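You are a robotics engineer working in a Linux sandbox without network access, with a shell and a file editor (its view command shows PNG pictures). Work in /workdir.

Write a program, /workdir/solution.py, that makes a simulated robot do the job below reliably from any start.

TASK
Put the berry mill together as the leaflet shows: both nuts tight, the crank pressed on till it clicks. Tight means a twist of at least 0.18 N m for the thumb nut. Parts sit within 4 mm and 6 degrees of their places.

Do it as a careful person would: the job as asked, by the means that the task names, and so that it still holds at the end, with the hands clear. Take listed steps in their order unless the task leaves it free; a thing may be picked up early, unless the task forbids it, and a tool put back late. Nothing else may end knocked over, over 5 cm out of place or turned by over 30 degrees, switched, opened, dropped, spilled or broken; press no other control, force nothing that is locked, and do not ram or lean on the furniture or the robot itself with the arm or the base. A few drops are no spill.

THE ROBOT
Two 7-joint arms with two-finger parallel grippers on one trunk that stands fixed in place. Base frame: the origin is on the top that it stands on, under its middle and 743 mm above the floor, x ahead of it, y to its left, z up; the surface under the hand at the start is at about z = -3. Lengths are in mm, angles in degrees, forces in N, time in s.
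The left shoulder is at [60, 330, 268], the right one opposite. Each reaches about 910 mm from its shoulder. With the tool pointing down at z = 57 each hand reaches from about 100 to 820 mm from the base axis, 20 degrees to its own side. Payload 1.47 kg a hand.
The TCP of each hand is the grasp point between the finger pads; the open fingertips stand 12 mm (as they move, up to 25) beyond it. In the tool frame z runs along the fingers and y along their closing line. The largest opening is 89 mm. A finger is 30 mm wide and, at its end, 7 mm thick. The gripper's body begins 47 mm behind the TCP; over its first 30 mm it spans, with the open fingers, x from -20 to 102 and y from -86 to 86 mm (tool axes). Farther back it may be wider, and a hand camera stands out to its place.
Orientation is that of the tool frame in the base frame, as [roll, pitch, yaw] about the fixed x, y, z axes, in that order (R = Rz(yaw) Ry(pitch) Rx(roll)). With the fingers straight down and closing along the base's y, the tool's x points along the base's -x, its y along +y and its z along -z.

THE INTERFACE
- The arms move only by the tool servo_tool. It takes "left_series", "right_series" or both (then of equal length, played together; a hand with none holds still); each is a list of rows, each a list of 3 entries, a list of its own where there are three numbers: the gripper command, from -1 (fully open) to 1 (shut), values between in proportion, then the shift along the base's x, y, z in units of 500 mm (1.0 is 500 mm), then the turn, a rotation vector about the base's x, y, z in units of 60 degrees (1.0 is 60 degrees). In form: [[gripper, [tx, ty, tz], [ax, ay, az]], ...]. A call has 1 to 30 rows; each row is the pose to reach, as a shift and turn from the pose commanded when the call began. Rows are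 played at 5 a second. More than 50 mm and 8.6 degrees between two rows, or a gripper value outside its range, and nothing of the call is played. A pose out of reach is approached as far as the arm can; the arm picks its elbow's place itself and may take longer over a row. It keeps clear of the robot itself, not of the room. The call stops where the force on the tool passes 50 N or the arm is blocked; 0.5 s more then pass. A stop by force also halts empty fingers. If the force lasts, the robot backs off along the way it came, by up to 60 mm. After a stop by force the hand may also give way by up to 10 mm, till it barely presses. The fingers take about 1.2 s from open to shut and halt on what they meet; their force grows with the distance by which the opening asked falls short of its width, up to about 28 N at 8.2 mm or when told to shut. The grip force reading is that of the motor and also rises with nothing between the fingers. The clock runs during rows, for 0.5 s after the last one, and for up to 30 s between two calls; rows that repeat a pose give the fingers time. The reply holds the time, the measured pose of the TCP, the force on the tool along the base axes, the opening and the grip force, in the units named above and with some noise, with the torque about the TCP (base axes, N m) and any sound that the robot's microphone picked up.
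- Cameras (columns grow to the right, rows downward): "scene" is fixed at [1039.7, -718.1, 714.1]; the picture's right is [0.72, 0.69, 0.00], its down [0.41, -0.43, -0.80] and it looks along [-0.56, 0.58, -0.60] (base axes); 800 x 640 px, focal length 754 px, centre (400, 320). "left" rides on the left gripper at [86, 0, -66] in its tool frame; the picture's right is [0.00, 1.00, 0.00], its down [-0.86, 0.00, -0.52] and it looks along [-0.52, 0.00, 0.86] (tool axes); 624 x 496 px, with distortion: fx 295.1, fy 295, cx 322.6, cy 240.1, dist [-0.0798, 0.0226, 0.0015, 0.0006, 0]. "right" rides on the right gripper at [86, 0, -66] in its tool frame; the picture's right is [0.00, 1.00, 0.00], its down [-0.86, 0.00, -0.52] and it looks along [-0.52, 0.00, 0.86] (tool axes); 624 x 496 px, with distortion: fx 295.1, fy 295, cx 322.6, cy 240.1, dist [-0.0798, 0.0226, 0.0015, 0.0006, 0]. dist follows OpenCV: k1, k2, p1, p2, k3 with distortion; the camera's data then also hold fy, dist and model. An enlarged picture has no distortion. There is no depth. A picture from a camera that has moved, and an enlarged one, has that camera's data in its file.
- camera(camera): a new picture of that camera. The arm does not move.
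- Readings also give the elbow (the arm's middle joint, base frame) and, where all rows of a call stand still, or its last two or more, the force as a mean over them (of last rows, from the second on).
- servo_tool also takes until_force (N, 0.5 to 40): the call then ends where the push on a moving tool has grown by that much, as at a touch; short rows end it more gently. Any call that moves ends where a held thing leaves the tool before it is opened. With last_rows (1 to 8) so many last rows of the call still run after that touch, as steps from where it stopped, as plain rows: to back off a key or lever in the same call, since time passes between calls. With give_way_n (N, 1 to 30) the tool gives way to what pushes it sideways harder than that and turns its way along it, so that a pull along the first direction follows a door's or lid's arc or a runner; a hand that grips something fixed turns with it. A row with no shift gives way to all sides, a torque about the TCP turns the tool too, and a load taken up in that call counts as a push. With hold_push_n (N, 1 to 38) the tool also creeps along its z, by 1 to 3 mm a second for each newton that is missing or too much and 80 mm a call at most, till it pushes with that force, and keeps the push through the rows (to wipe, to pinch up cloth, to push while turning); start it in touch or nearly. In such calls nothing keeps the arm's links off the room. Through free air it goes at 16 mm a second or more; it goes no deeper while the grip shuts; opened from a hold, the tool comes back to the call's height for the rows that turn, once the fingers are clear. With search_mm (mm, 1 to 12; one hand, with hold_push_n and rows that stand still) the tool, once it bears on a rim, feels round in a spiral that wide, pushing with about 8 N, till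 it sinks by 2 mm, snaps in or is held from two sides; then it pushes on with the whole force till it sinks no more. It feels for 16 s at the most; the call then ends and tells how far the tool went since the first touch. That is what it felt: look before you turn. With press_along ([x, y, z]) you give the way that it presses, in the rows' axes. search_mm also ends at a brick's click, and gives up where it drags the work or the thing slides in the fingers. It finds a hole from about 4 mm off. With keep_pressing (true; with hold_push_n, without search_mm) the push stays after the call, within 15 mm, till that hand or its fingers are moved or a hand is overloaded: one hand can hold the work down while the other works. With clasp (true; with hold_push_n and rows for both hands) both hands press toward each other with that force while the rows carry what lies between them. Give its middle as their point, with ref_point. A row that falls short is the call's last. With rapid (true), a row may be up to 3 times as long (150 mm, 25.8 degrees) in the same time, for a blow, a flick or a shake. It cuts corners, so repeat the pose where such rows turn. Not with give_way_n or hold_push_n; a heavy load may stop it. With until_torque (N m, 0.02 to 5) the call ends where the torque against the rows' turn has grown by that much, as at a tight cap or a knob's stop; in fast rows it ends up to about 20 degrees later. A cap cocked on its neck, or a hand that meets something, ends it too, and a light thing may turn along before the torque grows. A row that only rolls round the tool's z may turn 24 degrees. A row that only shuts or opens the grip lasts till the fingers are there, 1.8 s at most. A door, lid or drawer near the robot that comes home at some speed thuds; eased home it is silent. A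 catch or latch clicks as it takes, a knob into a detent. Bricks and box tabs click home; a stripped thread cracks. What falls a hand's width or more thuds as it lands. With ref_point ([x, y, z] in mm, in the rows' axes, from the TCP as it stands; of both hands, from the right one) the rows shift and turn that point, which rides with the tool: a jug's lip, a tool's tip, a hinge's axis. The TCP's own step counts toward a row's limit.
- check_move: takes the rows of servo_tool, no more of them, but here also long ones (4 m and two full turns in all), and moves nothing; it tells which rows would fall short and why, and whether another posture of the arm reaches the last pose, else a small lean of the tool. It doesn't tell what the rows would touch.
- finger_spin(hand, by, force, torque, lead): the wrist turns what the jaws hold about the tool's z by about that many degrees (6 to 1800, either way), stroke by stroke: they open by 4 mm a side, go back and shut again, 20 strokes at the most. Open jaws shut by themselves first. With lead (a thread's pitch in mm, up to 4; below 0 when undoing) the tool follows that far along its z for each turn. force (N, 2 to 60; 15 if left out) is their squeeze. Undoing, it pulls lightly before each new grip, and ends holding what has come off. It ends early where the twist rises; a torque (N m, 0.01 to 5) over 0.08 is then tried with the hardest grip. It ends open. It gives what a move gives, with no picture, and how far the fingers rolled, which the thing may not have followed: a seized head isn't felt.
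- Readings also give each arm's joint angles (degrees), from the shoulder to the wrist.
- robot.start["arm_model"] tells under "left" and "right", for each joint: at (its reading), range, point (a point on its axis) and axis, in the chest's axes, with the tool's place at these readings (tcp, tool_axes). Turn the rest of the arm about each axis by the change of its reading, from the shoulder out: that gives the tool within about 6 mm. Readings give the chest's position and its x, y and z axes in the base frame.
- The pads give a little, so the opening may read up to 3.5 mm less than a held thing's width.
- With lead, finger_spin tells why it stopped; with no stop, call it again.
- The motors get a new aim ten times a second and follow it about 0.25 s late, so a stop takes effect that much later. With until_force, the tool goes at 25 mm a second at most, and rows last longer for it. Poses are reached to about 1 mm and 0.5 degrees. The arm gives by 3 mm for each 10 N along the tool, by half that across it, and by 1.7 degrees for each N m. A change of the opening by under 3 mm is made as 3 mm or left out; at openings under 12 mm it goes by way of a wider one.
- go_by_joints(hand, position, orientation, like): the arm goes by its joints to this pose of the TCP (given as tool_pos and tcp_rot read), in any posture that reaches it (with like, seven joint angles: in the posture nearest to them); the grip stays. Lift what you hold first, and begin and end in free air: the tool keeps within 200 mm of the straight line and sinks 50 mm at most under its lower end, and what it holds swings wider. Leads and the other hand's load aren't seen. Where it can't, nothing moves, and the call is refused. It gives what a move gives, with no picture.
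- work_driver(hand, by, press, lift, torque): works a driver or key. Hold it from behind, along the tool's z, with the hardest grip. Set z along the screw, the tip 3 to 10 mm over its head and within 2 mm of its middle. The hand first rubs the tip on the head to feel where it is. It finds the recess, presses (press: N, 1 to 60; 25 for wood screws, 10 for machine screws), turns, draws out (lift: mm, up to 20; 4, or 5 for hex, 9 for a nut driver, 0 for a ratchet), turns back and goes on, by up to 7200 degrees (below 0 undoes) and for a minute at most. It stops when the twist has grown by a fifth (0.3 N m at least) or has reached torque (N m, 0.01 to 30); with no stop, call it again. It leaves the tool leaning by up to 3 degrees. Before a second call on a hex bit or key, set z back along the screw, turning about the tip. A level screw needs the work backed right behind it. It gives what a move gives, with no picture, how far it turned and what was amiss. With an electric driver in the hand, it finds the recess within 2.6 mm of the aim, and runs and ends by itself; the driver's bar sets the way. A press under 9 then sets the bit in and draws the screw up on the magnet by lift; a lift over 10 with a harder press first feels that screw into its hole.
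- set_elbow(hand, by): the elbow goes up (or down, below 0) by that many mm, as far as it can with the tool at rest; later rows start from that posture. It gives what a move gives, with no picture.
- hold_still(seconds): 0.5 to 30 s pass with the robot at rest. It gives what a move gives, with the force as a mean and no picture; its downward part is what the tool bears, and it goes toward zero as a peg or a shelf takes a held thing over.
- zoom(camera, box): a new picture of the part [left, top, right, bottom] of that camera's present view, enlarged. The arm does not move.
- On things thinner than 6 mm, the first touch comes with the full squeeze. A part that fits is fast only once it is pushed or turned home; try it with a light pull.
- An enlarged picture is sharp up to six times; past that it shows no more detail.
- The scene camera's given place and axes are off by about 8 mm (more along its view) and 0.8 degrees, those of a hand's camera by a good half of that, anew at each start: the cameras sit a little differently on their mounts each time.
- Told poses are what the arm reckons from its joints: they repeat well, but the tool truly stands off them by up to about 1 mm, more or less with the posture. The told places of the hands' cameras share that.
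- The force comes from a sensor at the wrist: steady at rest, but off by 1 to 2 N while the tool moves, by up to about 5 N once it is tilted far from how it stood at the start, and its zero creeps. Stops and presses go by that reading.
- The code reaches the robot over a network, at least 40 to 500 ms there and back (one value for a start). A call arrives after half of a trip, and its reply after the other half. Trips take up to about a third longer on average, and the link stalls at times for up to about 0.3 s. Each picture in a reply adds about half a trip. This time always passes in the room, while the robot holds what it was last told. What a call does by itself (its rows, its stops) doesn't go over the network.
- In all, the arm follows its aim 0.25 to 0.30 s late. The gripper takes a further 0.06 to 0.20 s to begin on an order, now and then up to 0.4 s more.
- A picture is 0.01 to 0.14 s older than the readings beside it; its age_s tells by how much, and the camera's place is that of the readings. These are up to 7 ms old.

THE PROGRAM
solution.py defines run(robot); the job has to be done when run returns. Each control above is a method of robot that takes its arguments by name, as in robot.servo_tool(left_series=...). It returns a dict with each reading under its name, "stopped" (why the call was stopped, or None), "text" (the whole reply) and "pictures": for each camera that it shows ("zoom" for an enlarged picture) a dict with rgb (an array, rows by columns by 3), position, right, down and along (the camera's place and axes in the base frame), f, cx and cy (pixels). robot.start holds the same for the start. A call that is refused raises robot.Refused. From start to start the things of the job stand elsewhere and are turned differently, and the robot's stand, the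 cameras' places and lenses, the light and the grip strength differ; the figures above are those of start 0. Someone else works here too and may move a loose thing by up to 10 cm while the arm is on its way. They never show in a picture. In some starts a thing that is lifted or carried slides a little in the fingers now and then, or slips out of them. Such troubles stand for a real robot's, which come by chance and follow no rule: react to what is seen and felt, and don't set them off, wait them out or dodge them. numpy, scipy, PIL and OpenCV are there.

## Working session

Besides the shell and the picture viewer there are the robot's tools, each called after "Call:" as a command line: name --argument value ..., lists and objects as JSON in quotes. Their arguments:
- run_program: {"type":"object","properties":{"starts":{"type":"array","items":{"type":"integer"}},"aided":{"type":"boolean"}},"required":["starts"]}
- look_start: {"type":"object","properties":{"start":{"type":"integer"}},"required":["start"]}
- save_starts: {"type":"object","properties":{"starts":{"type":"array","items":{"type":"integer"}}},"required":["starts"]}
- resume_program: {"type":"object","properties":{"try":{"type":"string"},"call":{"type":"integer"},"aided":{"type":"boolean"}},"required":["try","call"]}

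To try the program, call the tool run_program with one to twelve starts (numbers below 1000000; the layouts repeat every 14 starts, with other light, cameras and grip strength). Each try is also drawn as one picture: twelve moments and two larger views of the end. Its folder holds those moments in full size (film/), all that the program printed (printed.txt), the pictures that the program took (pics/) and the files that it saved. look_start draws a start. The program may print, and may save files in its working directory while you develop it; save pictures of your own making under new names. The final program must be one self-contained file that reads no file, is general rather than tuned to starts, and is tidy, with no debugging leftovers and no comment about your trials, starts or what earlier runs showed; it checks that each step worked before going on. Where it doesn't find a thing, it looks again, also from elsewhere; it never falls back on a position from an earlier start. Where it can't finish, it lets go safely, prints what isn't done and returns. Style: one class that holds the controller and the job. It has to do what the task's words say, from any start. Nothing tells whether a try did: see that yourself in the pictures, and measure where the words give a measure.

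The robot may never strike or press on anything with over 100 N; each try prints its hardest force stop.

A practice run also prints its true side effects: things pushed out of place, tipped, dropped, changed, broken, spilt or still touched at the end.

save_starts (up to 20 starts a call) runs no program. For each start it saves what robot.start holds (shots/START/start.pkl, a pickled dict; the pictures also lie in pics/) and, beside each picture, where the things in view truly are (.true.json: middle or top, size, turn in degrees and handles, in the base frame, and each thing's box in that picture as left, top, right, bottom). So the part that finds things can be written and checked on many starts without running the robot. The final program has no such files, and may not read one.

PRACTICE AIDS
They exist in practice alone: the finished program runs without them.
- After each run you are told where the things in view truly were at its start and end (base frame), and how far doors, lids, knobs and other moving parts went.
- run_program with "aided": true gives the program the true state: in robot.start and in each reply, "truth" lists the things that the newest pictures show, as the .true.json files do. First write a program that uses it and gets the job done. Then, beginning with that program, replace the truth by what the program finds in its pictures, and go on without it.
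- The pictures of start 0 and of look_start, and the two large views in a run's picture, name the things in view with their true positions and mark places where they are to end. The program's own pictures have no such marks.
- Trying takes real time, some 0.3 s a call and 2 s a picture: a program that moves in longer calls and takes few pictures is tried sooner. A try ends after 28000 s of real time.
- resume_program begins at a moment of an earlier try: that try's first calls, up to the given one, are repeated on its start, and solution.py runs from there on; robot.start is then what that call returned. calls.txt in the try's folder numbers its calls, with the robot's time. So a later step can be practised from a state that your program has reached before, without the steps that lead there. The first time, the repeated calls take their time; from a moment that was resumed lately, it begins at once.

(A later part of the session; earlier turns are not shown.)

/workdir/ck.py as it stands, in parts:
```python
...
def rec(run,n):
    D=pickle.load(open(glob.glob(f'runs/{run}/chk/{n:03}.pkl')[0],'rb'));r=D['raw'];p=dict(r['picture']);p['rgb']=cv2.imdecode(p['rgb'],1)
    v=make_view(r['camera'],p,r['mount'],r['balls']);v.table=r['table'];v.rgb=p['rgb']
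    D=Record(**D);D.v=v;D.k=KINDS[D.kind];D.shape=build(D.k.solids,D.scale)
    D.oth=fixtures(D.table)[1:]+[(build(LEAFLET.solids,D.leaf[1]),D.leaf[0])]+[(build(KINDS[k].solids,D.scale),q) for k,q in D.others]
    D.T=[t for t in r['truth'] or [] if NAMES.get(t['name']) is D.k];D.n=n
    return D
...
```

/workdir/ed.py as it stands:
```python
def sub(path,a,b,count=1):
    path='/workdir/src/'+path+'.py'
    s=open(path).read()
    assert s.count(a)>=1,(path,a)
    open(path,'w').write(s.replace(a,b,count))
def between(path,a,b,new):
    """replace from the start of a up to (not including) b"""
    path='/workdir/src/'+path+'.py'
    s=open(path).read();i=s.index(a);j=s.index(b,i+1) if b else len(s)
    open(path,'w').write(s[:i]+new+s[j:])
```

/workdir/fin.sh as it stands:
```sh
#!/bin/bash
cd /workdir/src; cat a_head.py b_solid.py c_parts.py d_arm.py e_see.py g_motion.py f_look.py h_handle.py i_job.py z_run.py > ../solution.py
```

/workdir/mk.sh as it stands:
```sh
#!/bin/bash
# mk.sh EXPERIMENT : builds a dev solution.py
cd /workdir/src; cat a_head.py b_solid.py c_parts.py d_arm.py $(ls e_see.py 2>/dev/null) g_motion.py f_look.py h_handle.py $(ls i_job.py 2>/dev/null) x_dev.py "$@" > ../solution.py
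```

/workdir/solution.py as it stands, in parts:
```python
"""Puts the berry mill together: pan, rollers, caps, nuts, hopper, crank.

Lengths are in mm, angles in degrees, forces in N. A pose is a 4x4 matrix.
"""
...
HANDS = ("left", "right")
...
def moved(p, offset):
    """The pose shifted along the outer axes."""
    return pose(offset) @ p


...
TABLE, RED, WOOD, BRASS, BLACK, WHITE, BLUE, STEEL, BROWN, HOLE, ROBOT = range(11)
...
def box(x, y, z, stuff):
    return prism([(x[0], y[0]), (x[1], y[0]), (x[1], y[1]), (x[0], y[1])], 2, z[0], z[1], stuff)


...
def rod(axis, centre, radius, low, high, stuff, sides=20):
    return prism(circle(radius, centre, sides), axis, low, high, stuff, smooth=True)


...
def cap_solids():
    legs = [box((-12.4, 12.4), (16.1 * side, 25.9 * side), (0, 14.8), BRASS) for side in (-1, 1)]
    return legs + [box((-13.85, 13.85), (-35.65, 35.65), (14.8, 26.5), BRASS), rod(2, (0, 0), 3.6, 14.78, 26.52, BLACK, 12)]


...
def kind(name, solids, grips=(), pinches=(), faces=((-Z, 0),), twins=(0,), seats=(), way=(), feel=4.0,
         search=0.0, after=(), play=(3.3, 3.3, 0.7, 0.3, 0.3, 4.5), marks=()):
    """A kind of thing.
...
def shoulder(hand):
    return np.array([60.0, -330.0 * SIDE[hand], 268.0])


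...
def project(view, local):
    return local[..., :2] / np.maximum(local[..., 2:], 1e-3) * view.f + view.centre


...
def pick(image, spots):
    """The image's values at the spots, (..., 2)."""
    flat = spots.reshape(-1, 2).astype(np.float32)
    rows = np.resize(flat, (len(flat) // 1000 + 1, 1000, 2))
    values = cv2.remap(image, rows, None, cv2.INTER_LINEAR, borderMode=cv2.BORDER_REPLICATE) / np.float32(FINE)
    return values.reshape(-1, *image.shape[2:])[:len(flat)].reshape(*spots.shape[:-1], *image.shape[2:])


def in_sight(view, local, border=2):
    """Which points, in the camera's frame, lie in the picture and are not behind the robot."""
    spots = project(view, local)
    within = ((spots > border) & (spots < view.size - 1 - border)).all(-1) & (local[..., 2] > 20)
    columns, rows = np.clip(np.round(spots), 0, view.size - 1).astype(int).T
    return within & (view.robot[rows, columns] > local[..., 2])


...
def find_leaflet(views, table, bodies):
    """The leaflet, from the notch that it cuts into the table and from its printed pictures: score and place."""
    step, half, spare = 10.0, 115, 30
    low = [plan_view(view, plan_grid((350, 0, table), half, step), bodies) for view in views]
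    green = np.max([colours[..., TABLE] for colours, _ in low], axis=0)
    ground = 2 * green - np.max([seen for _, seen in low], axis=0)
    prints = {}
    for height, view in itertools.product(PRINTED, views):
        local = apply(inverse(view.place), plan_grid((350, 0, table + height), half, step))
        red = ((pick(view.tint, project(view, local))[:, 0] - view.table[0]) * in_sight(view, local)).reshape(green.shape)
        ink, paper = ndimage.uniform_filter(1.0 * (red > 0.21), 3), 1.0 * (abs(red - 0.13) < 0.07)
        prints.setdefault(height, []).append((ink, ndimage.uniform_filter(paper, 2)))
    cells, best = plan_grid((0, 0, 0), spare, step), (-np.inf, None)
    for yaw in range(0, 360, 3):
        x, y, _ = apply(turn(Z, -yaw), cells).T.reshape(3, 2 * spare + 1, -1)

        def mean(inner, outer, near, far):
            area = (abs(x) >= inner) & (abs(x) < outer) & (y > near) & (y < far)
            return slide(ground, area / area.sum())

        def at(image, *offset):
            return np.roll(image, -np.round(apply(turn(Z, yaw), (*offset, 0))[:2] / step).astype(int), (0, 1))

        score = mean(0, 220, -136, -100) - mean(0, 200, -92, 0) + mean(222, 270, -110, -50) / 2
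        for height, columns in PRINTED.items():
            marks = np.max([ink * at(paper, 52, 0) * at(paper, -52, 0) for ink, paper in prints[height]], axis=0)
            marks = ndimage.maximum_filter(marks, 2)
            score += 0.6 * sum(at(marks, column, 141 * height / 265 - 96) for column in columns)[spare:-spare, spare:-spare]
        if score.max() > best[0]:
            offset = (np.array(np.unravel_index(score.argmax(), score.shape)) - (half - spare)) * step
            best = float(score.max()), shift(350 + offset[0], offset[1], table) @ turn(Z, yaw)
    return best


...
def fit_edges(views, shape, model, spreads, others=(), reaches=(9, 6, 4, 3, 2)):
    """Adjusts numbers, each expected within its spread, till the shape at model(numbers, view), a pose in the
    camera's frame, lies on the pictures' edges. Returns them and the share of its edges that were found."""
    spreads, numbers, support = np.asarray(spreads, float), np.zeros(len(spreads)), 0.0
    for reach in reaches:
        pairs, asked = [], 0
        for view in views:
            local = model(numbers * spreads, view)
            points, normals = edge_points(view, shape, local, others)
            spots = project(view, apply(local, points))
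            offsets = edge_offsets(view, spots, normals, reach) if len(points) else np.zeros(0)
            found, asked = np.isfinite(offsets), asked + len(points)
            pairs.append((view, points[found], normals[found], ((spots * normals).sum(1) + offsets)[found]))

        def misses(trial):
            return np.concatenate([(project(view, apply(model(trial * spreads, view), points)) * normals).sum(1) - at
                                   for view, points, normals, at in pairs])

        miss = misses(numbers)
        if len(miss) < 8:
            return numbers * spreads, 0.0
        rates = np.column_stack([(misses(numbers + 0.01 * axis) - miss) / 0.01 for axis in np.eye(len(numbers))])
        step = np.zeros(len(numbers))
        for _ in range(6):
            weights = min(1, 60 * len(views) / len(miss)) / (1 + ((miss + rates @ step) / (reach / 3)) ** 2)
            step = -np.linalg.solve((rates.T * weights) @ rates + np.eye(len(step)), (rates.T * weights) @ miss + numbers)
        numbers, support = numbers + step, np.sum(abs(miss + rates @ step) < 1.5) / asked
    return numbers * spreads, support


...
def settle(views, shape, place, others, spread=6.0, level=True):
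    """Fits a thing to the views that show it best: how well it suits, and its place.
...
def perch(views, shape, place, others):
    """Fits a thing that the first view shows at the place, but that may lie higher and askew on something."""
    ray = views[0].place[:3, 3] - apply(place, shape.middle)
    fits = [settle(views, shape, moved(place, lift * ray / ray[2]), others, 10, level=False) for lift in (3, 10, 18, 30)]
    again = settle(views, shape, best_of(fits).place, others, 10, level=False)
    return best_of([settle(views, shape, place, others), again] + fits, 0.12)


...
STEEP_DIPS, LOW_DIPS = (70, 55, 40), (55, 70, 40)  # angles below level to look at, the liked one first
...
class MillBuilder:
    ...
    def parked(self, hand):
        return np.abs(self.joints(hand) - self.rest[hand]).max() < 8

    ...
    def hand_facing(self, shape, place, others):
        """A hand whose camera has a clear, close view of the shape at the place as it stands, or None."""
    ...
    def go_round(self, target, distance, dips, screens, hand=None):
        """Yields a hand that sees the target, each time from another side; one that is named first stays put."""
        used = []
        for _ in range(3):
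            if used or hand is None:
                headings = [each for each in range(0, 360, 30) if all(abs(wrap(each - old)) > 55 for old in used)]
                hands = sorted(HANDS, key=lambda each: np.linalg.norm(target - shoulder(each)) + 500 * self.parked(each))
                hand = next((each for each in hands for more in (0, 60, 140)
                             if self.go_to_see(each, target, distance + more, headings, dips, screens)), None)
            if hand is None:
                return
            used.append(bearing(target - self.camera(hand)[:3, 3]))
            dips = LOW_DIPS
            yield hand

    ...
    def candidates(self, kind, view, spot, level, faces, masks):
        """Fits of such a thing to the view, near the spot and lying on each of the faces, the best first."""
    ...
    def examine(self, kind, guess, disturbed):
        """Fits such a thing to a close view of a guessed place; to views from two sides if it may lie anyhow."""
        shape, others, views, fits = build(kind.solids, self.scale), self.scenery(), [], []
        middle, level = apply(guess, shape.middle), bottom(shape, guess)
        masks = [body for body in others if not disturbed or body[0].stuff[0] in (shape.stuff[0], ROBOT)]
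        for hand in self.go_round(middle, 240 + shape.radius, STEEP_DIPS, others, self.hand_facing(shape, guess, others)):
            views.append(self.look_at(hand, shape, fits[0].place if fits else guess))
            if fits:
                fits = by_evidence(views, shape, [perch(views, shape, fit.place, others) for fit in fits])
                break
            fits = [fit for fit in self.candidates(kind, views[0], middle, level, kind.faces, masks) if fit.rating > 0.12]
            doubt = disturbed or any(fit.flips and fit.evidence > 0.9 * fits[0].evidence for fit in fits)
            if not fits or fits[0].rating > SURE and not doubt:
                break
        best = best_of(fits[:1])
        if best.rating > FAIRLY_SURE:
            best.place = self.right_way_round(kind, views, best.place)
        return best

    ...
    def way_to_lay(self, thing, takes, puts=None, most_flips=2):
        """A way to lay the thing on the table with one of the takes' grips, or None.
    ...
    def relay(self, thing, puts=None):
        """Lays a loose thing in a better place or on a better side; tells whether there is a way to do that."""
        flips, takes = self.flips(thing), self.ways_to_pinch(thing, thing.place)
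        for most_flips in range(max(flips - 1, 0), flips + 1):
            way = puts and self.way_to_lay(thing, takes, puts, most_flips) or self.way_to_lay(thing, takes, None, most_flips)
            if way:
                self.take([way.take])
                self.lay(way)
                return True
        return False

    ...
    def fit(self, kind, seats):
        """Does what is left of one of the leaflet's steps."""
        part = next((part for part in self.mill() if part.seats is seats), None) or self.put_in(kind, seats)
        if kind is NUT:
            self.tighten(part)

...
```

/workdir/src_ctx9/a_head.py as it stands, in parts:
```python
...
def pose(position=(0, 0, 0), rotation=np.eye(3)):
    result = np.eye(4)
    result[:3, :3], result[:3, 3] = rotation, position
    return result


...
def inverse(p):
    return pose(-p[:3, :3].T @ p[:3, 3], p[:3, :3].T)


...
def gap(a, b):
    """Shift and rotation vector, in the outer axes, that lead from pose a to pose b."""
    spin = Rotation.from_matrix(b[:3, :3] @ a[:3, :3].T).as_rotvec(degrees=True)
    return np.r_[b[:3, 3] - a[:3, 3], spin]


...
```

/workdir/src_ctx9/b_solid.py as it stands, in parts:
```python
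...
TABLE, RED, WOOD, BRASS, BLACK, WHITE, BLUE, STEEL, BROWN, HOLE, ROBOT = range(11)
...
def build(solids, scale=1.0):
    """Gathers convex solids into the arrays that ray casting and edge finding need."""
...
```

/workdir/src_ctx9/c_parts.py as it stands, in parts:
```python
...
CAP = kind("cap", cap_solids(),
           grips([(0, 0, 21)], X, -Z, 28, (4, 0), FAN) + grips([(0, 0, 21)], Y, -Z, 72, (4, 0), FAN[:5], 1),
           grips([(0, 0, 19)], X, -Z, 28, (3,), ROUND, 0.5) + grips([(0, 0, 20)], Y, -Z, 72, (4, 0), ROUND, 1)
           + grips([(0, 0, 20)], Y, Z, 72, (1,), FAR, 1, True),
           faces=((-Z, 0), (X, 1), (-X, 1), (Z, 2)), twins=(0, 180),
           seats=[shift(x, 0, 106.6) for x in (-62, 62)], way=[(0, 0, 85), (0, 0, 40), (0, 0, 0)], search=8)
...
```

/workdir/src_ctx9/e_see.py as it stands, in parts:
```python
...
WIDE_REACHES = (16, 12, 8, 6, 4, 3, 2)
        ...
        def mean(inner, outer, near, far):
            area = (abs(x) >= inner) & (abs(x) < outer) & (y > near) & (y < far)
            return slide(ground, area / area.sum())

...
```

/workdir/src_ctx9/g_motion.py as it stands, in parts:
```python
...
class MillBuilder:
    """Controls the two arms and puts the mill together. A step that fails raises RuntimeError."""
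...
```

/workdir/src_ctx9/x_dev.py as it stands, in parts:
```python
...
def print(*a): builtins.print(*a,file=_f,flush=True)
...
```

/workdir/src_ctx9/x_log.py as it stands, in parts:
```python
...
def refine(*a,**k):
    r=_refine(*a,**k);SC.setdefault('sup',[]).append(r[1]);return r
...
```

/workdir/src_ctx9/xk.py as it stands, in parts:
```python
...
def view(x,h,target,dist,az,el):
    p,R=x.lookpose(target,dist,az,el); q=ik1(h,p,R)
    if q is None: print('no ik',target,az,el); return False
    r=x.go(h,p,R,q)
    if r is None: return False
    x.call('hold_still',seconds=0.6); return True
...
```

```bash
cd /workdir && python - <<'EOF'
from ed import *
sub('c_parts','''    return legs + [box((-13.85, 13.85), (-35.65, 35.65), (14.8, 26.5), BRASS), rod(2, (0, 0), 3.6, 14.78, 26.52, BLACK, 12)]''',
'''    return legs + [box((-13.85, 13.85), (-35.65, 35.65), (14.8, 26.5), BRASS),
                   rod(2, (0, 0), 3.6, 14.78, 26.52, BLACK, 12)]''')
sub('e_see','''        red = ((pick(view.tint, project(view, local))[:, 0] - view.table[0]) * in_sight(view, local)).reshape(green.shape)
''','''        red = pick(view.tint, project(view, local))[:, 0] - view.table[0]
        red = (red * in_sight(view, local)).reshape(green.shape)
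''')
sub('e_see','''            marks = ndimage.maximum_filter(marks, 2)
            score += 0.6 * sum(at(marks, column, 141 * height / 265 - 96) for column in columns)[spare:-spare, spare:-spare]
''','''            marks, back = ndimage.maximum_filter(marks, 2), 141 * height / 265 - 96
            score += 0.6 * sum(at(marks, across_at, back) for across_at in columns)[spare:-spare, spare:-spare]
''')
sub('e_see','across_at, back) for across_at in','along, back) for along in')
sub('e_see','''            step = -np.linalg.solve((rates.T * weights) @ rates + np.eye(len(step)), (rates.T * weights) @ miss + numbers)
''','''            weighted = rates.T * weights
            step = -np.linalg.solve(weighted @ rates + np.eye(len(step)), weighted @ miss + numbers)
''')
sub('e_see','''    fits = [settle(views, shape, moved(place, lift * ray / ray[2]), others, 10, level=False) for lift in (3, 10, 18, 30)]
''','''    fits = [settle(views, shape, moved(place, lift * ray / ray[2]), others, 10, level=False)
            for lift in (3, 10, 18, 30)]
''')
sub('f_look','''                hands = sorted(HANDS, key=lambda each: np.linalg.norm(target - shoulder(each)) + 500 * self.parked(each))
''','''                hands = sorted(HANDS, key=lambda each: (
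                    np.linalg.norm(target - shoulder(each)) + 500 * self.parked(each)))
''')
sub('f_look','''        for hand in self.go_round(middle, 240 + shape.radius, STEEP_DIPS, others, self.hand_facing(shape, guess, others)):
''','''        facing = self.hand_facing(shape, guess, others)
        for hand in self.go_round(middle, 240 + shape.radius, STEEP_DIPS, others, facing):
''')
sub('f_look','''            fits = [fit for fit in self.candidates(kind, views[0], middle, level, kind.faces, masks) if fit.rating > 0.12]
''','''            fits = [fit for fit in self.candidates(kind, views[0], middle, level, kind.faces, masks)
                    if fit.rating > 0.12]
''')
sub('h_handle','''            way = puts and self.way_to_lay(thing, takes, puts, most_flips) or self.way_to_lay(thing, takes, None, most_flips)
''','''            way = (puts and self.way_to_lay(thing, takes, puts, most_flips)
                   or self.way_to_lay(thing, takes, None, most_flips))
''')
EOF
./fin.sh; cat > un.py <<'EOF'
import ast,re,collections
s=open('solution.py').read();t=ast.parse(s)
names=[n.name for n in ast.walk(t) if isinstance(n,ast.FunctionDef)]
for n in t.body:
    if isinstance(n,ast.Assign): names+=[x.id for a in n.targets for x in ast.walk(a) if isinstance(x,ast.Name)]
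use=collections.Counter([n.id for n in ast.walk(t) if isinstance(n,ast.Name) and isinstance(n.ctx,ast.Load)]+[n.attr for n in ast.walk(t) if isinstance(n,ast.Attribute) and isinstance(n.ctx,ast.Load)])
print('unused',[n for n in names if not use[n]])
for f in ast.walk(t):
    if isinstance(f,ast.FunctionDef):
        st={n.id for n in ast.walk(f) if isinstance(n,ast.Name) and isinstance(n.ctx,ast.Store)}|{a.arg for a in f.args.args}
        ld={n.id for n in ast.walk(f) if isinstance(n,ast.Name) and isinstance(n.ctx,ast.Load)}
        if st-ld-{'_','self'}: print(f.name,st-ld-{'_','self'})
print('long',[i+1 for i,l in enumerate(s.split('\n')) if len(l)>120], 'blank3',s.count('\n\n\n\n'))
EOF
python un.py; grep -n -B3 -A1 '^# ---' solution.py | cut -c1-90
```

```text
unused ['run', '__init__']
long [] blank3 0
18-                                             "__hash__": object.__hash__})  # compared 
19-
20-
21:# ------------------------------------------------------------------ poses
22-
--
81-    return pose(offset) @ p
82-
83-
84:# ----------------------------------------------------------------- solids
85-
--
200-    return points[np.unique(np.round(points / spacing * 1.5), axis=0, return_index=Tru
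201-
202-
203:# ------------------------------------------------------------------ parts
204-# Sizes are those of a mill with a 200 mm base; the common scale is measured at run ti
--
365-PRINTED = {44: (-107, 85), 120: (-154, -51, 51, 154), 196: (-154, -51, 51, 154)}  # it
366-
367-
368:# -------------------------------------------------------------------- arms
369-
--
598-    return moved(tool, np.asarray(target, float) - distance * camera[:3, 2] - camera[:
599-
600-
601:# ------------------------------------------------------------------ seeing
602-
--
1013-
1014-    numbers, support = fit_edges(views, build(LEAFLET.solids[:1]), model, (10, 10, 3,
1015-    return Record(place=placed(numbers), scale=1 + numbers[3], support=support)
1016:# -------------------------------------------------------------------- job
1017-
```

```bash
cd /workdir && printf '\n\n' >> src/e_see.py && python - <<'EOF'
from ed import *
sub('a_head','''"""Puts the berry mill together: pan, rollers, caps, nuts, hopper, crank.

''','''"""Puts the berry mill together in the leaflet's order: pan, rollers, caps, nuts, hopper, crank.

The things are found by fitting models of them to the hand cameras' pictures. Grips and postures are chosen so that
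the arms keep clear of the room. Each part is led into its seat by sight and touch, and is checked there.

''')
EOF
./fin.sh; python un.py; sed -n 1,25p solution.py; tail -5 solution.py; cp solution.py final_v1.py
```

```text
unused ['run', '__init__']
long [] blank3 0
"""Puts the berry mill together in the leaflet's order: pan, rollers, caps, nuts, hopper, crank.

The things are found by fitting models of them to the hand cameras' pictures. Grips and postures are chosen so that
the arms keep clear of the room. Each part is led into its seat by sight and touch, and is checked there.

Lengths are in mm, angles in degrees, forces in N. A pose is a 4x4 matrix.
"""
import contextlib
import itertools
from types import SimpleNamespace

import cv2
import numpy as np
from scipy import ndimage, optimize
from scipy.sparse import csgraph
from scipy.spatial.transform import Rotation

HANDS = ("left", "right")
X, Y, Z = np.eye(3)
Record = type("Record", (SimpleNamespace,), {"__eq__": object.__eq__, "__ne__": object.__ne__,
                                             "__hash__": object.__hash__})  # compared by identity


# ------------------------------------------------------------------ poses

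            print("Not done: " + ", ".join(to_do) + "." if to_do else "The mill is put together.")


def run(robot):
    MillBuilder(robot).build_mill()
```

Call:
run_program --starts '[2800,2801,2802,2803,2804,2805,2806]'

```text
start 2800: the program ran to its end; ended at 316 s after 135 calls; force stops 0; side effects: none; picture: runs/040_start2800/film.png
truly, at the start (base frame, mm): mill frame middle [406.0, 66.0, 64.0], turned -68.0 degrees; juice pan middle [608.0, -76.0, 14.0], turned 23.0 degrees; long-shafted roller middle [179.0, -105.0, 22.0], turned -105.0 degrees; short-shafted roller middle [183.0, -36.0, 22.0], turned -105.0 degrees; bearing cap middle [406.0, -130.0, 10.0], turned 32.0 degrees; bearing cap middle [146.0, 101.0, 10.0], turned -63.0 degrees; wooden hopper middle [829.0, -193.0, 39.0], turned -172.0 degrees; thumb nut middle [47.0, 246.0, 5.0], turned -119.0 degrees; thumb nut middle [201.0, 201.0, 5.0], turned 113.0 degrees; crank middle [664.0, 87.0, 8.0], turned -1.0 degrees; leaflet middle [368.0, 331.0, 130.0], turned -4.0 degrees; roller cradle middle [174.0, -70.0, 7.0], turned -15.0 degrees
truly, at the end (base frame, mm): mill frame middle [406.0, 66.0, 64.0], turned -68.0 degrees; juice pan middle [390.0, 59.0, 28.0], turned -68.0 degrees; long-shafted roller middle [179.0, -104.0, 22.0], turned -105.0 degrees; short-shafted roller middle [424.0, 74.0, 91.0], turned 22.0 degrees; bearing cap middle [406.0, -130.0, 10.0], turned 32.0 degrees; bearing cap middle [146.0, 101.0, 10.0], turned -63.0 degrees; wooden hopper middle [829.0, -193.0, 39.0], turned -172.0 degrees; thumb nut middle [47.0, 246.0, 5.0], turned -119.0 degrees; thumb nut middle [201.0, 201.0, 5.0], turned 113.0 degrees; crank middle [664.0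, 87.0, 8.0], turned -1.0 degrees
Trouble: the short roller is not in its seat.
Trouble: the hands cannot get at the short roller or its seat.
Trouble: the hands cannot get at the short roller or its seat.
Trouble: the hands cannot get at the short roller or its seat.
Trouble: the hands cannot get at the short roller or its seat.
Trouble: the hands cannot get at the short roller or its seat.
Trouble: the hands cannot get at the short roller or its seat.
Trouble: the hands cannot get at the short roller or its seat.
Trouble: the hands cannot get at the short roller or its seat.
Trouble: the hands cannot get at the short roller or its seat.
Trouble: the hands cannot get at the short roller or its seat.
Trouble: the hands cannot get at the short roller or its seat.
Trouble: the hands cannot get at the short roller or its seat.
Trouble: the hands cannot get at the short roller or its seat.
Giving up: a step keeps failing.
Not done: fitting the short roller, fitting the long roller, fitting the cap, fitting the cap, fitting the nut, fitting the nut, fitting the hopper, fitting the crank, pressing the crank on.

start 2801: the program ran to its end; ended at 1219 s after 537 calls; force stops 0; side effects: none; picture: runs/040_start2801/film.png
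truly, at the start (base frame, mm): mill frame middle [244.0, 314.0, 67.0], turned -94.0 degrees; juice pan middle [155.0, 69.0, 16.0], turned -151.0 degrees; long-shafted roller middle [355.0, 517.0, 25.0], turned -163.0 degrees; short-shafted roller middle [417.0, 551.0, 25.0], turned -163.0 degrees; bearing cap middle [401.0, 161.0, 13.0], turned 166.0 degrees; bearing cap middle [106.0, 477.0, 13.0], turned 139.0 degrees; wooden hopper middle [286.0, -164.0, 42.0], turned 142.0 degrees; thumb nut middle [515.0, 546.0, 7.0], turned -178.0 degrees; thumb nut middle [399.0, 259.0, 7.0], turned 128.0 degrees; crank middle [546.0, 14.0, 10.0], turned -108.0 degrees; roller cradle middle [382.0, 540.0, 9.0], turned -73.0 degrees; leaflet middle [636.0, 297.0, 125.0], turned -89.0 degrees
truly, at the end (base frame, mm): mill frame middle [331.0, 339.0, 67.0], turned -143.0 degrees; juice pan middle [320.0, 352.0, 30.0], turned -144.0 degrees; long-shafted roller middle [309.0, 347.0, 94.0], turned 127.0 degrees; short-shafted roller middle [343.0, 323.0, 94.0], turned 127.0 degrees; bearing cap middle [379.0, 375.0, 114.0], turned -143.0 degrees; bearing cap middle [284.0, 304.0, 114.0], turned 37.0 degrees; wooden hopper middle [331.0, 338.0, 137.0], turned 37.0 degrees; thumb nut middle [284.0, 304.0, 134.0], turned -15.0 degrees; thumb nut middle [378.0, 374.0, 134.0], turned 1.0 degrees; crank middle [224.0, 283.0, 64.0], turned -52.0 degrees; roller cradle middle [383.0, 540.0, 9.0], turned -73.0 degrees
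Trouble: the hopper has slipped out of the fingers.
The mill is put together.

start 2802: the program ran to its end; ended at 1091 s after 460 calls; force stops 0; side effects: none; picture: runs/040_start2802/film.png
truly, at the start (base frame, mm): mill frame middle [482.0, -92.0, 63.0], turned 94.0 degrees; juice pan middle [342.0, 125.0, 10.0], turned -15.0 degrees; long-shafted roller middle [755.0, 60.0, 19.0], turned 53.0 degrees; short-shafted roller middle [723.0, -6.0, 19.0], turned 53.0 degrees; bearing cap middle [668.0, -223.0, 6.0], turned 8.0 degrees; bearing cap middle [749.0, -132.0, 6.0], turned 136.0 degrees; wooden hopper middle [136.0, 7.0, 37.0], turned 175.0 degrees; thumb nut middle [649.0, -309.0, 1.0], turned 115.0 degrees; thumb nut middle [676.0, -134.0, 1.0], turned 77.0 degrees; crank middle [270.0, -92.0, 4.0], turned 169.0 degrees; leaflet middle [535.0, -443.0, 118.0], turned 175.0 degrees
truly, at the end (base frame, mm): mill frame middle [482.0, -92.0, 63.0], turned 94.0 degrees; juice pan middle [500.0, -90.0, 25.0], turned 94.0 degrees; long-shafted roller middle [502.0, -78.0, 92.0], turned 4.0 degrees; short-shafted roller middle [461.0, -95.0, 92.0], turned 4.0 degrees; bearing cap middle [486.0, -154.0, 112.0], turned -87.0 degrees; bearing cap middle [478.0, -30.0, 112.0], turned 94.0 degrees; wooden hopper middle [482.0, -91.0, 137.0], turned 94.0 degrees; thumb nut middle [486.0, -154.0, 134.0], turned -66.0 degrees; thumb nut middle [478.0, -31.0, 134.0], turned -107.0 degrees; crank middle [493.0, 33.0, 60.0], turned 2.0 degrees
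Trouble: the pan is not where it was.
The mill is put together.

start 2803: the program ran to its end; ended at 959 s after 455 calls; force stops 0; side effects: none; picture: runs/040_start2803/film.png
truly, at the start (base frame, mm): mill frame middle [427.0, 68.0, 59.0], turned 50.0 degrees; juice pan middle [138.0, 161.0, 9.0], turned 24.0 degrees; long-shafted roller middle [545.0, 431.0, 18.0], turned 154.0 degrees; short-shafted roller middle [612.0, 414.0, 18.0], turned 154.0 degrees; bearing cap middle [553.0, 212.0, 5.0], turned 30.0 degrees; bearing cap middle [313.0, 350.0, 5.0], turned -37.0 degrees; wooden hopper middle [95.0, -130.0, 35.0], turned -169.0 degrees; thumb nut middle [571.0, 563.0, 0.0], turned -45.0 degrees; thumb nut middle [689.0, 211.0, 0.0], turned -51.0 degrees; crank middle [229.0, -34.0, 3.0], turned -125.0 degrees; roller cradle middle [580.0, 430.0, 2.0], turned -116.0 degrees; leaflet middle [725.0, 39.0, 118.0], turned -134.0 degrees
truly, at the end (base frame, mm): mill frame middle [379.0, 110.0, 59.0], turned 46.0 degrees; juice pan middle [390.0, 98.0, 23.0], turned 46.0 degrees; long-shafted roller middle [401.0, 105.0, 87.0], turned -44.0 degrees; short-shafted roller middle [364.0, 124.0, 87.0], turned 136.0 degrees; bearing cap middle [337.0, 67.0, 106.0], turned 46.0 degrees; bearing cap middle [420.0, 153.0, 106.0], turned -134.0 degrees; wooden hopper middle [379.0, 111.0, 129.0], turned -135.0 degrees; thumb nut middle [338.0, 68.0, 127.0], turned -59.0 degrees; thumb nut middle [420.0, 152.0, 127.0], turned 86.0 degrees; crank middle [475.0, 182.0, 56.0], turned -58.0 degrees
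Trouble: the nut is not where it was.
The mill is put together.

start 2804: the program ran to its end; ended at 942 s after 413 calls; force stops 0; side effects: none; picture: runs/040_start2804/film.png
truly, at the start (base frame, mm): mill frame middle [390.0, -177.0, 69.0], turned 30.0 degrees; juice pan middle [418.0, -416.0, 16.0], turned -27.0 degrees; long-shafted roller middle [140.0, -88.0, 25.0], turned -114.0 degrees; short-shafted roller middle [155.0, -17.0, 25.0], turned -114.0 degrees; bearing cap middle [317.0, 168.0, 13.0], turned -113.0 degrees; bearing cap middle [271.0, -2.0, 13.0], turned 38.0 degrees; wooden hopper middle [565.0, -656.0, 43.0], turned -133.0 degrees; thumb nut middle [292.0, 54.0, 7.0], turned -59.0 degrees; thumb nut middle [218.0, 144.0, 7.0], turned -16.0 degrees; crank middle [511.0, -287.0, 10.0], turned -54.0 degrees; leaflet middle [648.0, -6.0, 129.0], turned -45.0 degrees; roller cradle middle [140.0, -51.0, 9.0], turned -24.0 degrees
truly, at the end (base frame, mm): mill frame middle [390.0, -177.0, 69.0], turned 31.0 degrees; juice pan middle [398.0, -192.0, 31.0], turned 31.0 degrees; long-shafted roller middle [411.0, -188.0, 97.0], turned -60.0 degrees; short-shafted roller middle [379.0, -159.0, 97.0], turned 120.0 degrees; bearing cap middle [443.0, -145.0, 117.0], turned -149.0 degrees; bearing cap middle [337.0, -208.0, 117.0], turned 31.0 degrees; wooden hopper middle [390.0, -177.0, 141.0], turned -150.0 degrees; thumb nut middle [337.0, -208.0, 138.0], turned 82.0 degrees; thumb nut middle [442.0, -146.0, 138.0], turned 45.0 degrees; crank middle [506.0, -132.0, 66.0], turned 122.0 degrees
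The mill is put together.

start 2805: the program ran to its end; ended at 1165 s after 446 calls; force stops 0; side effects: none; picture: runs/040_start2805/film.png
truly, at the start (base frame, mm): mill frame middle [481.0, 83.0, 67.0], turned -165.0 degrees; juice pan middle [638.0, -198.0, 14.0], turned 61.0 degrees; long-shafted roller middle [237.0, -124.0, 23.0], turned -78.0 degrees; short-shafted roller middle [207.0, -57.0, 23.0], turned -78.0 degrees; bearing cap middle [474.0, -147.0, 10.0], turned -91.0 degrees; bearing cap middle [211.0, 90.0, 10.0], turned 61.0 degrees; wooden hopper middle [900.0, 121.0, 41.0], turned -137.0 degrees; thumb nut middle [424.0, 221.0, 5.0], turned -57.0 degrees; thumb nut middle [280.0, 162.0, 5.0], turned 53.0 degrees; crank middle [695.0, 223.0, 8.0], turned 5.0 degrees; leaflet middle [411.0, 362.0, 134.0], turned 2.0 degrees; roller cradle middle [215.0, -94.0, 7.0], turned 12.0 degrees
truly, at the end (base frame, mm): mill frame middle [570.0, 48.0, 67.0], turned -156.0 degrees; juice pan middle [561.0, 63.0, 29.0], turned -155.0 degrees; long-shafted roller middle [550.0, 61.0, 96.0], turned 114.0 degrees; short-shafted roller middle [579.0, 29.0, 96.0], turned -66.0 degrees; bearing cap middle [626.0, 73.0, 116.0], turned -156.0 degrees; bearing cap middle [514.0, 23.0, 116.0], turned 24.0 degrees; wooden hopper middle [570.0, 47.0, 141.0], turned -156.0 degrees; thumb nut middle [626.0, 73.0, 138.0], turned -148.0 degrees; thumb nut middle [514.0, 22.0, 138.0], turned -75.0 degrees; crank middle [448.0, 15.0, 64.0], turned -64.0 degrees
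The mill is put together.

start 2806: the program ran to its end; ended at 1079 s after 457 calls; force stops 0; side effects: none; picture: runs/040_start2806/film.png
truly, at the start (base frame, mm): mill frame middle [319.0, 249.0, 61.0], turned 177.0 degrees; juice pan middle [176.0, -64.0, 8.0], turned -81.0 degrees; long-shafted roller middle [215.0, 503.0, 17.0], turned 167.0 degrees; short-shafted roller middle [287.0, 501.0, 17.0], turned 167.0 degrees; bearing cap middle [552.0, 439.0, 4.0], turned -122.0 degrees; bearing cap middle [101.0, 147.0, 4.0], turned -169.0 degrees; wooden hopper middle [428.0, -263.0, 35.0], turned 88.0 degrees; thumb nut middle [312.0, 390.0, -1.0], turned -174.0 degrees; thumb nut middle [410.0, 447.0, -1.0], turned 15.0 degrees; crank middle [383.0, -45.0, 1.0], turned -59.0 degrees; leaflet middle [568.0, 132.0, 131.0], turned -87.0 degrees; roller cradle middle [251.0, 509.0, 0.0], turned -103.0 degrees
truly, at the end (base frame, mm): mill frame middle [320.0, 249.0, 61.0], turned 177.0 degrees; juice pan middle [322.0, 266.0, 23.0], turned 177.0 degrees; long-shafted roller middle [308.0, 270.0, 89.0], turned 87.0 degrees; short-shafted roller middle [318.0, 228.0, 89.0], turned 87.0 degrees; bearing cap middle [382.0, 246.0, 109.0], turned 177.0 degrees; bearing cap middle [258.0, 253.0, 109.0], turned 176.0 degrees; wooden hopper middle [321.0, 248.0, 133.0], turned -4.0 degrees; thumb nut middle [259.0, 252.0, 130.0], turned 147.0 degrees; thumb nut middle [381.0, 245.0, 130.0], turned -1.0 degrees; crank middle [198.0, 276.0, 58.0], turned 86.0 degrees; roller cradle middle [252.0, 509.0, 0.0], turned -103.0 degrees
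The mill is put together.
```

```bash
cd /workdir && ls runs/040_start2800/pics | tail -14; cat mont.py; tail -22 runs/040_start2800/calls.txt | cut -c1-150
```

```text
149_zoom.json
149_zoom.png
150_zoom.json
150_zoom.png
153_zoom.json
153_zoom.png
154_zoom.json
154_zoom.png
159_zoom.json
159_zoom.png
162_zoom.json
162_zoom.png
164_zoom.json
164_zoom.png
import sys,cv2,numpy as np
def mont(files,out,cols=2,w=800):
    ims=[]
    for f in files:
        im=cv2.imread(f) if isinstance(f,str) else f
        h=int(im.shape[0]*w/im.shape[1])
        im=cv2.resize(im,(w,h),interpolation=cv2.INTER_AREA)
        if isinstance(f,str): cv2.putText(im,f[-34:],(4,14),0,0.45,(0,255,255),1)
        ims.append(im)
    H=max(i.shape[0] for i in ims)
    ims=[np.pad(i,((0,H-i.shape[0]),(0,0),(0,0))) for i in ims]
    while len(ims)%cols: ims.append(np.zeros_like(ims[0]))
    cv2.imwrite(out,np.vstack([np.hstack(ims[i:i+cols]) for i in range(0,len(ims),cols)]))
if __name__=='__main__':
    mont(sys.argv[4:],sys.argv[1],int(sys.argv[2]),int(sys.argv[3]))
114 247.6 s zoom
115 251.3 s servo_tool
116 253.4 s servo_tool
117 256.2 s servo_tool
118 256.6 s zoom
119 261.1 s go_by_joints
120 261.6 s zoom
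121 262.5 s zoom
122 264.8 s servo_tool
123 265.2 s zoom
124 266.0 s zoom
125 268.6 s servo_tool
126 272.2 s servo_tool
127 274.6 s servo_tool
128 276.7 s servo_tool
129 277.2 s zoom
130 280.0 s go_by_joints
131 280.5 s zoom
132 283.4 s go_by_joints
133 284.0 s zoom
134 313.5 s go_by_joints
135 315.7 s go_by_joints
```

```bash
cd /workdir && P=runs/040_start2800/pics; python mont.py v/a.png 2 624 $P/154_zoom.png $P/159_zoom.png $P/162_zoom.png $P/164_zoom.png
```

```text
(no output)
```

View /workdir/v/a.png

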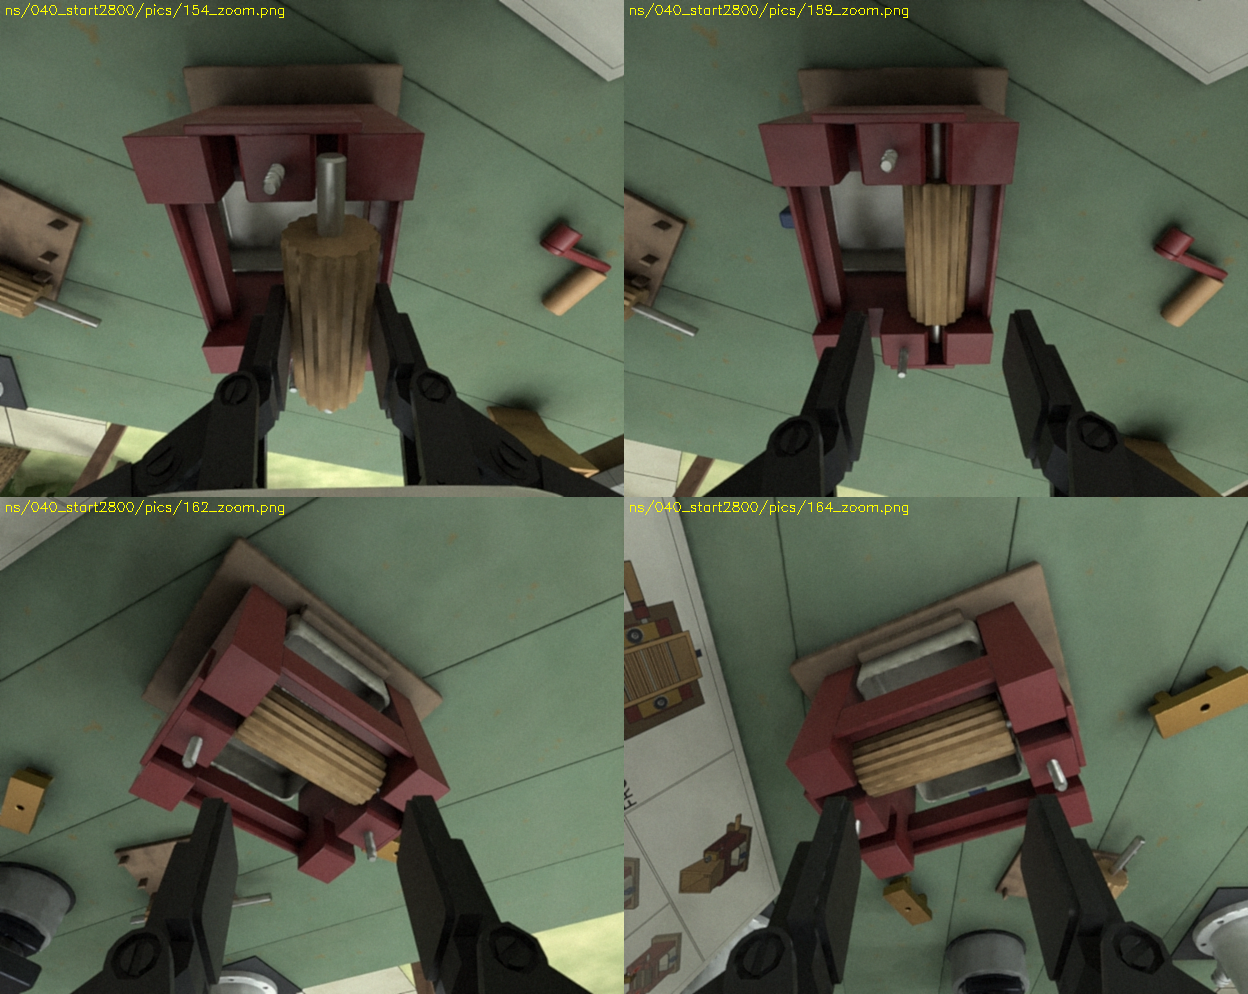

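```bash
cd /workdir && cat > src/x_few.py <<'EOF'
_fit=MillBuilder.fit
def fit(s,kind,seats):
    if kind is CAP: raise KeyError('enough')
    _fit(s,kind,seats)
MillBuilder.fit=fit
EOF
./mk.sh x_log.py x_few.py; grep -h "^check_seat\|^seatview" runs/03[179]_start*/dev.txt | awk '/^seatview/{n++} /^check_seat/{print $2,$3,($3=="roller"?$4:""),n; n=0}' | sort | uniq -c
```

```text
     44 cap ok  1
      2 crank FAIL  3
     18 crank ok  1
      2 crank ok  2
     21 hopper ok  1
     16 long roller ok 1
      6 long roller ok 2
     43 nut ok  1
     16 pan ok  1
      6 pan ok  2
     13 short roller ok 1
      9 short roller ok 2
```

Call:
run_program --starts '[2800]' --aided true

```text
start 2800: the program ran to its end; ended at 340 s after 162 calls; force stops 0; side effects: none; picture: runs/041_start2800/film.png
truly, at the start (base frame, mm): mill frame middle [406.0, 66.0, 64.0], turned -68.0 degrees; juice pan middle [608.0, -76.0, 14.0], turned 23.0 degrees; long-shafted roller middle [179.0, -105.0, 22.0], turned -105.0 degrees; short-shafted roller middle [183.0, -36.0, 22.0], turned -105.0 degrees; bearing cap middle [406.0, -130.0, 10.0], turned 32.0 degrees; bearing cap middle [146.0, 101.0, 10.0], turned -63.0 degrees; wooden hopper middle [829.0, -193.0, 39.0], turned -172.0 degrees; thumb nut middle [47.0, 246.0, 5.0], turned -119.0 degrees; thumb nut middle [201.0, 201.0, 5.0], turned 113.0 degrees; crank middle [664.0, 87.0, 8.0], turned -1.0 degrees; leaflet middle [368.0, 331.0, 130.0], turned -4.0 degrees; roller cradle middle [174.0, -70.0, 7.0], turned -15.0 degrees
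truly, at the end (base frame, mm): mill frame middle [406.0, 66.0, 64.0], turned -68.0 degrees; juice pan middle [390.0, 58.0, 28.0], turned -68.0 degrees; long-shafted roller middle [393.0, 44.0, 91.0], turned -158.0 degrees; short-shafted roller middle [424.0, 73.0, 91.0], turned 22.0 degrees; bearing cap middle [406.0, -130.0, 10.0], turned 32.0 degrees; bearing cap middle [146.0, 101.0, 10.0], turned -63.0 degrees; wooden hopper middle [829.0, -193.0, 39.0], turned -172.0 degrees; thumb nut middle [47.0, 246.0, 5.0], turned -119.0 degrees; thumb nut middle [201.0, 201.0, 5.0], turned 113.0 degrees; crank middle [664.0, 87.0, 8.0], turned -1.0 degrees
CRASH
```

```bash
cd /workdir && grep -h "^check_seat\|^seatview\|^calib" runs/041_start2800/dev.txt | cut -c1-200; echo; grep -h -B3 "^check_seat \(short\|long\|pan\|crank\)" runs/03[179]_start*/dev.txt | grep "^check_seat" | sed 's/check_seat //; s/ roller//; s/ err.*//; s/  */ /g' | sort | awk '{print}' | grep -v crank | cut -c1-110 | awk 'NR%2==0'
```

```text
calib table -1.8 scale 0.939 err [-0.1 -0.5  0.7] yaw 0.1 tilt 0 [(-3.0, 0.94)]
calib table -3.2 scale 0.939 err [-0.  -0.4 -0.7] yaw 0.1 tilt 0 [(-3.0, 0.94)]
seatview #18 lost False [ 1.5  1.   1.7 -0.1 -0.   0.3]
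check_seat pan ok sup [0.74, 0.76, 0.73, 0.7, 0.64, 0.68] off [ 1.5  1.   1.7 -0.1 -0.   0.3] err [ 2.3  0.3 -1.3] yaw 0.2 tilt 0
seatview #28 lost False [-4.6  0.2  6.4  4.7  2.3 -0.3]
seatview #29 lost False [-1.4  0.5  1.3 -0.  -0.4  0.5]
check_seat short roller ok sup [0.8, 0.79, 0.78, 0.88, 0.84, 0.59] off [-1.4  0.5  1.3 -0.  -0.4  0.5] err [0.1 1.5 0.6] yaw 0.5 tilt 90
seatview #39 lost False [ 1.   0.3  0.3  0.   0.1 -0.1]
check_seat long roller ok sup [0.74, 0.73, 0.74, 0.81, 0.8, 0.8] off [ 1.   0.3  0.3  0.   0.1 -0.1] err [ 0.8 -0.2  0. ] yaw -0.1 tilt 90

long ok sup [0.73, 0.76, 0.74, 0.67, 0.68, 0.69] off [-1.2 0.1 1.5 0. -0.1 -0.4]
long ok sup [0.77, 0.74, 0.81, 0.86, 0.79, 0.69] off [ 0.8 -0.6 1.2 -0. 0.4 0.4]
long ok sup [0.77, 0.88, 0.88, 0.8, 0.81, 0.75] off [ 0.2 -0.9 1. -0. 0.1 -0.2]
long ok sup [0.79, 0.78, 0.82, 0.69, 0.89, 0.86] off [1.1 0. 0.8 0. 0.1 0.2]
long ok sup [0.81, 0.83, 0.84, 0.84, 0.82, 0.82] off [ 1.5 0.2 1.3 0. 0.1 -0.2]
long ok sup [0.82, 0.82, 0.8, 0.76, 0.8, 0.63] off [-2. 0.3 1.6 -0. -0.2 -0. ]
long ok sup [0.82, 0.83, 0.83, 0.84, 0.86, 0.74] off [-1.1 0.5 0.5 -0. 0.1 0.1]
long ok sup [0.83, 0.83, 0.84, 0.83, 0.85, 0.72] off [-1.2 -0.5 0.8 -0. 0. 0.2]
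long ok sup [0.84, 0.82, 0.82, 0.84, 0.78, 0.69] off [-2.2 0.2 1.6 0. -0.1 0.5]
long ok sup [0.88, 0.87, 0.86, 0.71, 0.85, 0.84] off [ 1.9 -0.2 0.5 -0. 0.1 0.4]
long ok sup [0.95, 0.95, 0.95, 0.94, 0.99, 0.99] off [-0.4 0.6 1.1 -0. -0.1 -0.5]
pan ok sup [0.74, 0.73, 0.73, 0.81, 0.8, 0.58] off [-0.5 -2.1 0.4 -0.1 0.1 0.3]
pan ok sup [0.75, 0.74, 0.69, 0.66, 0.75, 0.46] off [ 0.6 -1.1 0.4 -0.4 0. -0.1]
pan ok sup [0.76, 0.75, 0.75, 0.82, 0.85, 0.65] off [-0. -2.3 0.1 0.1 0.1 0.1]
pan ok sup [0.77, 0.77, 0.77, 0.85, 0.85, 0.54] off [ 2. -0.7 0.9 -0.3 -0. -1.4]
pan ok sup [0.78, 0.78, 0.78, 0.84, 0.75, 0.72] off [ 0.3 -0.7 0.2 0. 0.1 -0.1]
pan ok sup [0.8, 0.81, 0.81, 0.79, 0.79, 0.76] off [-0. -0.5 0.2 0.1 -0. -0. ]
pan ok sup [0.81, 0.81, 0.8, 0.72, 0.72, 0.56] off [-0.5 -0.4 0.8 -0.4 0. 0.3]
pan ok sup [0.84, 0.84, 0.84, 0.91, 0.89, 0.54] off [-1.4 -0.3 1.2 -0.2 0.1 0. ]
pan ok sup [0.88, 0.88, 0.88, 0.91, 0.75, 0.89] off [ 0.5 1.3 0.2 0. -0. -0. ]
pan ok sup [0.89, 0.88, 0.89, 0.88, 0.86, 0.64] off [ 0.6 1.3 0.6 0.4 0. -0.1]
pan ok sup [0.9, 0.91, 0.91, 0.88, 0.76, 0.78] off [-0.9 -0. 0.7 -0.3 -0.1 -0.2]
short ok sup [0.75, 0.76, 0.76, 0.75, 0.8, 0.84] off [-0.8 -0.5 1.2 -0. -0.1 -0.1]
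short ok sup [0.78, 0.78, 0.8, 0.84, 0.72, 0.73] off [-0.9 -0. 1.1 0. -0.2 0.1]
short ok sup [0.79, 0.93, 0.94, 0.79, 0.8, 0.63] off [ 3. -0. 1.5 -0. 0.1 -0.6]
short ok sup [0.81, 0.81, 0.8, 0.83, 0.86, 0.57] off [-0.8 1.2 1.9 -0.1 -0.2 0.1]
short ok sup [0.81, 0.85, 0.88, 0.97, 0.84, 0.56] off [ 1.5 -0.5 1.8 -0. 0.2 0. ]
short ok sup [0.83, 0.84, 0.86, 0.85, 0.83, 0.65] off [-2. 0.6 1.2 0. -0.5 0.4]
short ok sup [0.85, 0.83, 0.79, 0.91, 0.86, 0.61] off [ 1.8 0.3 1.4 -0. 0.2 -0.1]
short ok sup [0.86, 0.86, 0.84, 0.94, 0.81, 0.59] off [ 2.4 0.4 0.9 -0. 0.1 -0.9]
short ok sup [0.9, 0.92, 0.91, 0.97, 0.86, 0.79] off [ 1.6 -0.1 1. 0. -0. 0. ]
short ok sup [0.95, 0.95, 0.94, 0.9, 0.87, 0.82] off [ 0.4 0.2 1.3 -0. 0.1 -0.3]
short ok sup [0.97, 0.95, 0.97, 0.98, 1.0, 0.85] off [-0.2 0.5 1.4 -0. -0.1 -0.1]
```

```bash
cd /workdir && ./mk.sh x_log.py && cat > t71.py <<'EOF'
exec(open('ck.py').read())
R=[]
for r in sorted(glob.glob('runs/03[179]_start*'))+['runs/041_start2800']:
    r=r[5:];L=open(f'runs/{r}/dev.txt').read().split('\n');pend=[]
    for l in L:
        if l.startswith('seatview'): pend.append(int(l.split()[1][1:]))
        if l.startswith('check_seat'):
            if 'roller' in l: R+=[rec(r,k) for k in pend[:1]]
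            pend=[]
print(len(R))
for rad,hl in ((18.2,45.1),(18.6,45.1),(19,45.1),(18.2,46),(18.6,46),(19,46),(18.6,47)):
    out=[]
    for D in R:
        f=[p for k,p in D.others if k=='frame'][0]
        end=104 if D.kind[0]=='l' else 74
        sh=build([rod(0,(0,0),rad,-hl,hl,WOOD),rod(0,(0,0),5.5,-74,end,STEEL,12)],D.scale)
        se=D.k.seats[0];goal=f@pose(se[:3,3]*D.scale)
        a=refine([D.v],sh,goal,D.k.play,D.oth,WIDE_REACHES[2:],goal);b=refine([D.v],sh,goal,(4,4,4,5,5,5),D.oth,WIDE_REACHES)
        out.append([a[1],b[1],*(inverse(goal)@a[0])[2:3,3],*gap(np.eye(4),inverse(goal)@b[0])])
    out=np.array(out);print(rad,hl,out.mean(0).round(2),out.std(0).round(1)[2:],out.min(0)[:1].round(2))
EOF
export OMP_NUM_THREADS=1 OPENBLAS_NUM_THREADS=1; python t71.py
```

```text
46
18.2 45.1 [ 0.81  0.88  0.81 -0.69 -0.01  3.51 -0.72  1.21  0.1 ] [0.4 3.9 0.5 3.  2.7 1.8 0.9] [0.66]
18.6 45.1 [ 0.92  0.9   0.82 -0.42  0.09  1.88 -0.77  1.03 -0.04] [0.3 2.6 0.4 2.  2.  1.2 0.9] [0.81]
19 45.1 [ 0.93  0.9   0.25 -0.35  0.11 -0.14 -0.91  0.81  0.01] [0.3 1.5 0.5 1.5 1.6 1.5 1. ] [0.82]
18.2 46 [ 0.82  0.88  0.17 -0.54 -0.02  2.63 -0.69  0.74  0.08] [0.4 3.1 0.5 2.8 3.2 2.2 0.8] [0.67]
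18.6 46 [ 0.93  0.9   0.05 -0.49  0.04  1.05 -0.68  0.67 -0.1 ] [0.4 2.1 0.4 2.1 3.  1.4 0.8] [0.84]
19 46 [ 0.94  0.92 -0.4  -0.41  0.06 -0.55 -1.03  0.46 -0.04] [0.3 1.3 0.4 1.7 2.2 1.  0.8] [0.87]
18.6 47 [ 0.89  0.87 -0.08 -0.49  0.02  0.77 -0.73  0.5   0.05] [0.4 2.1 0.4 2.2 2.7 2.7 0.9] [0.74]
```

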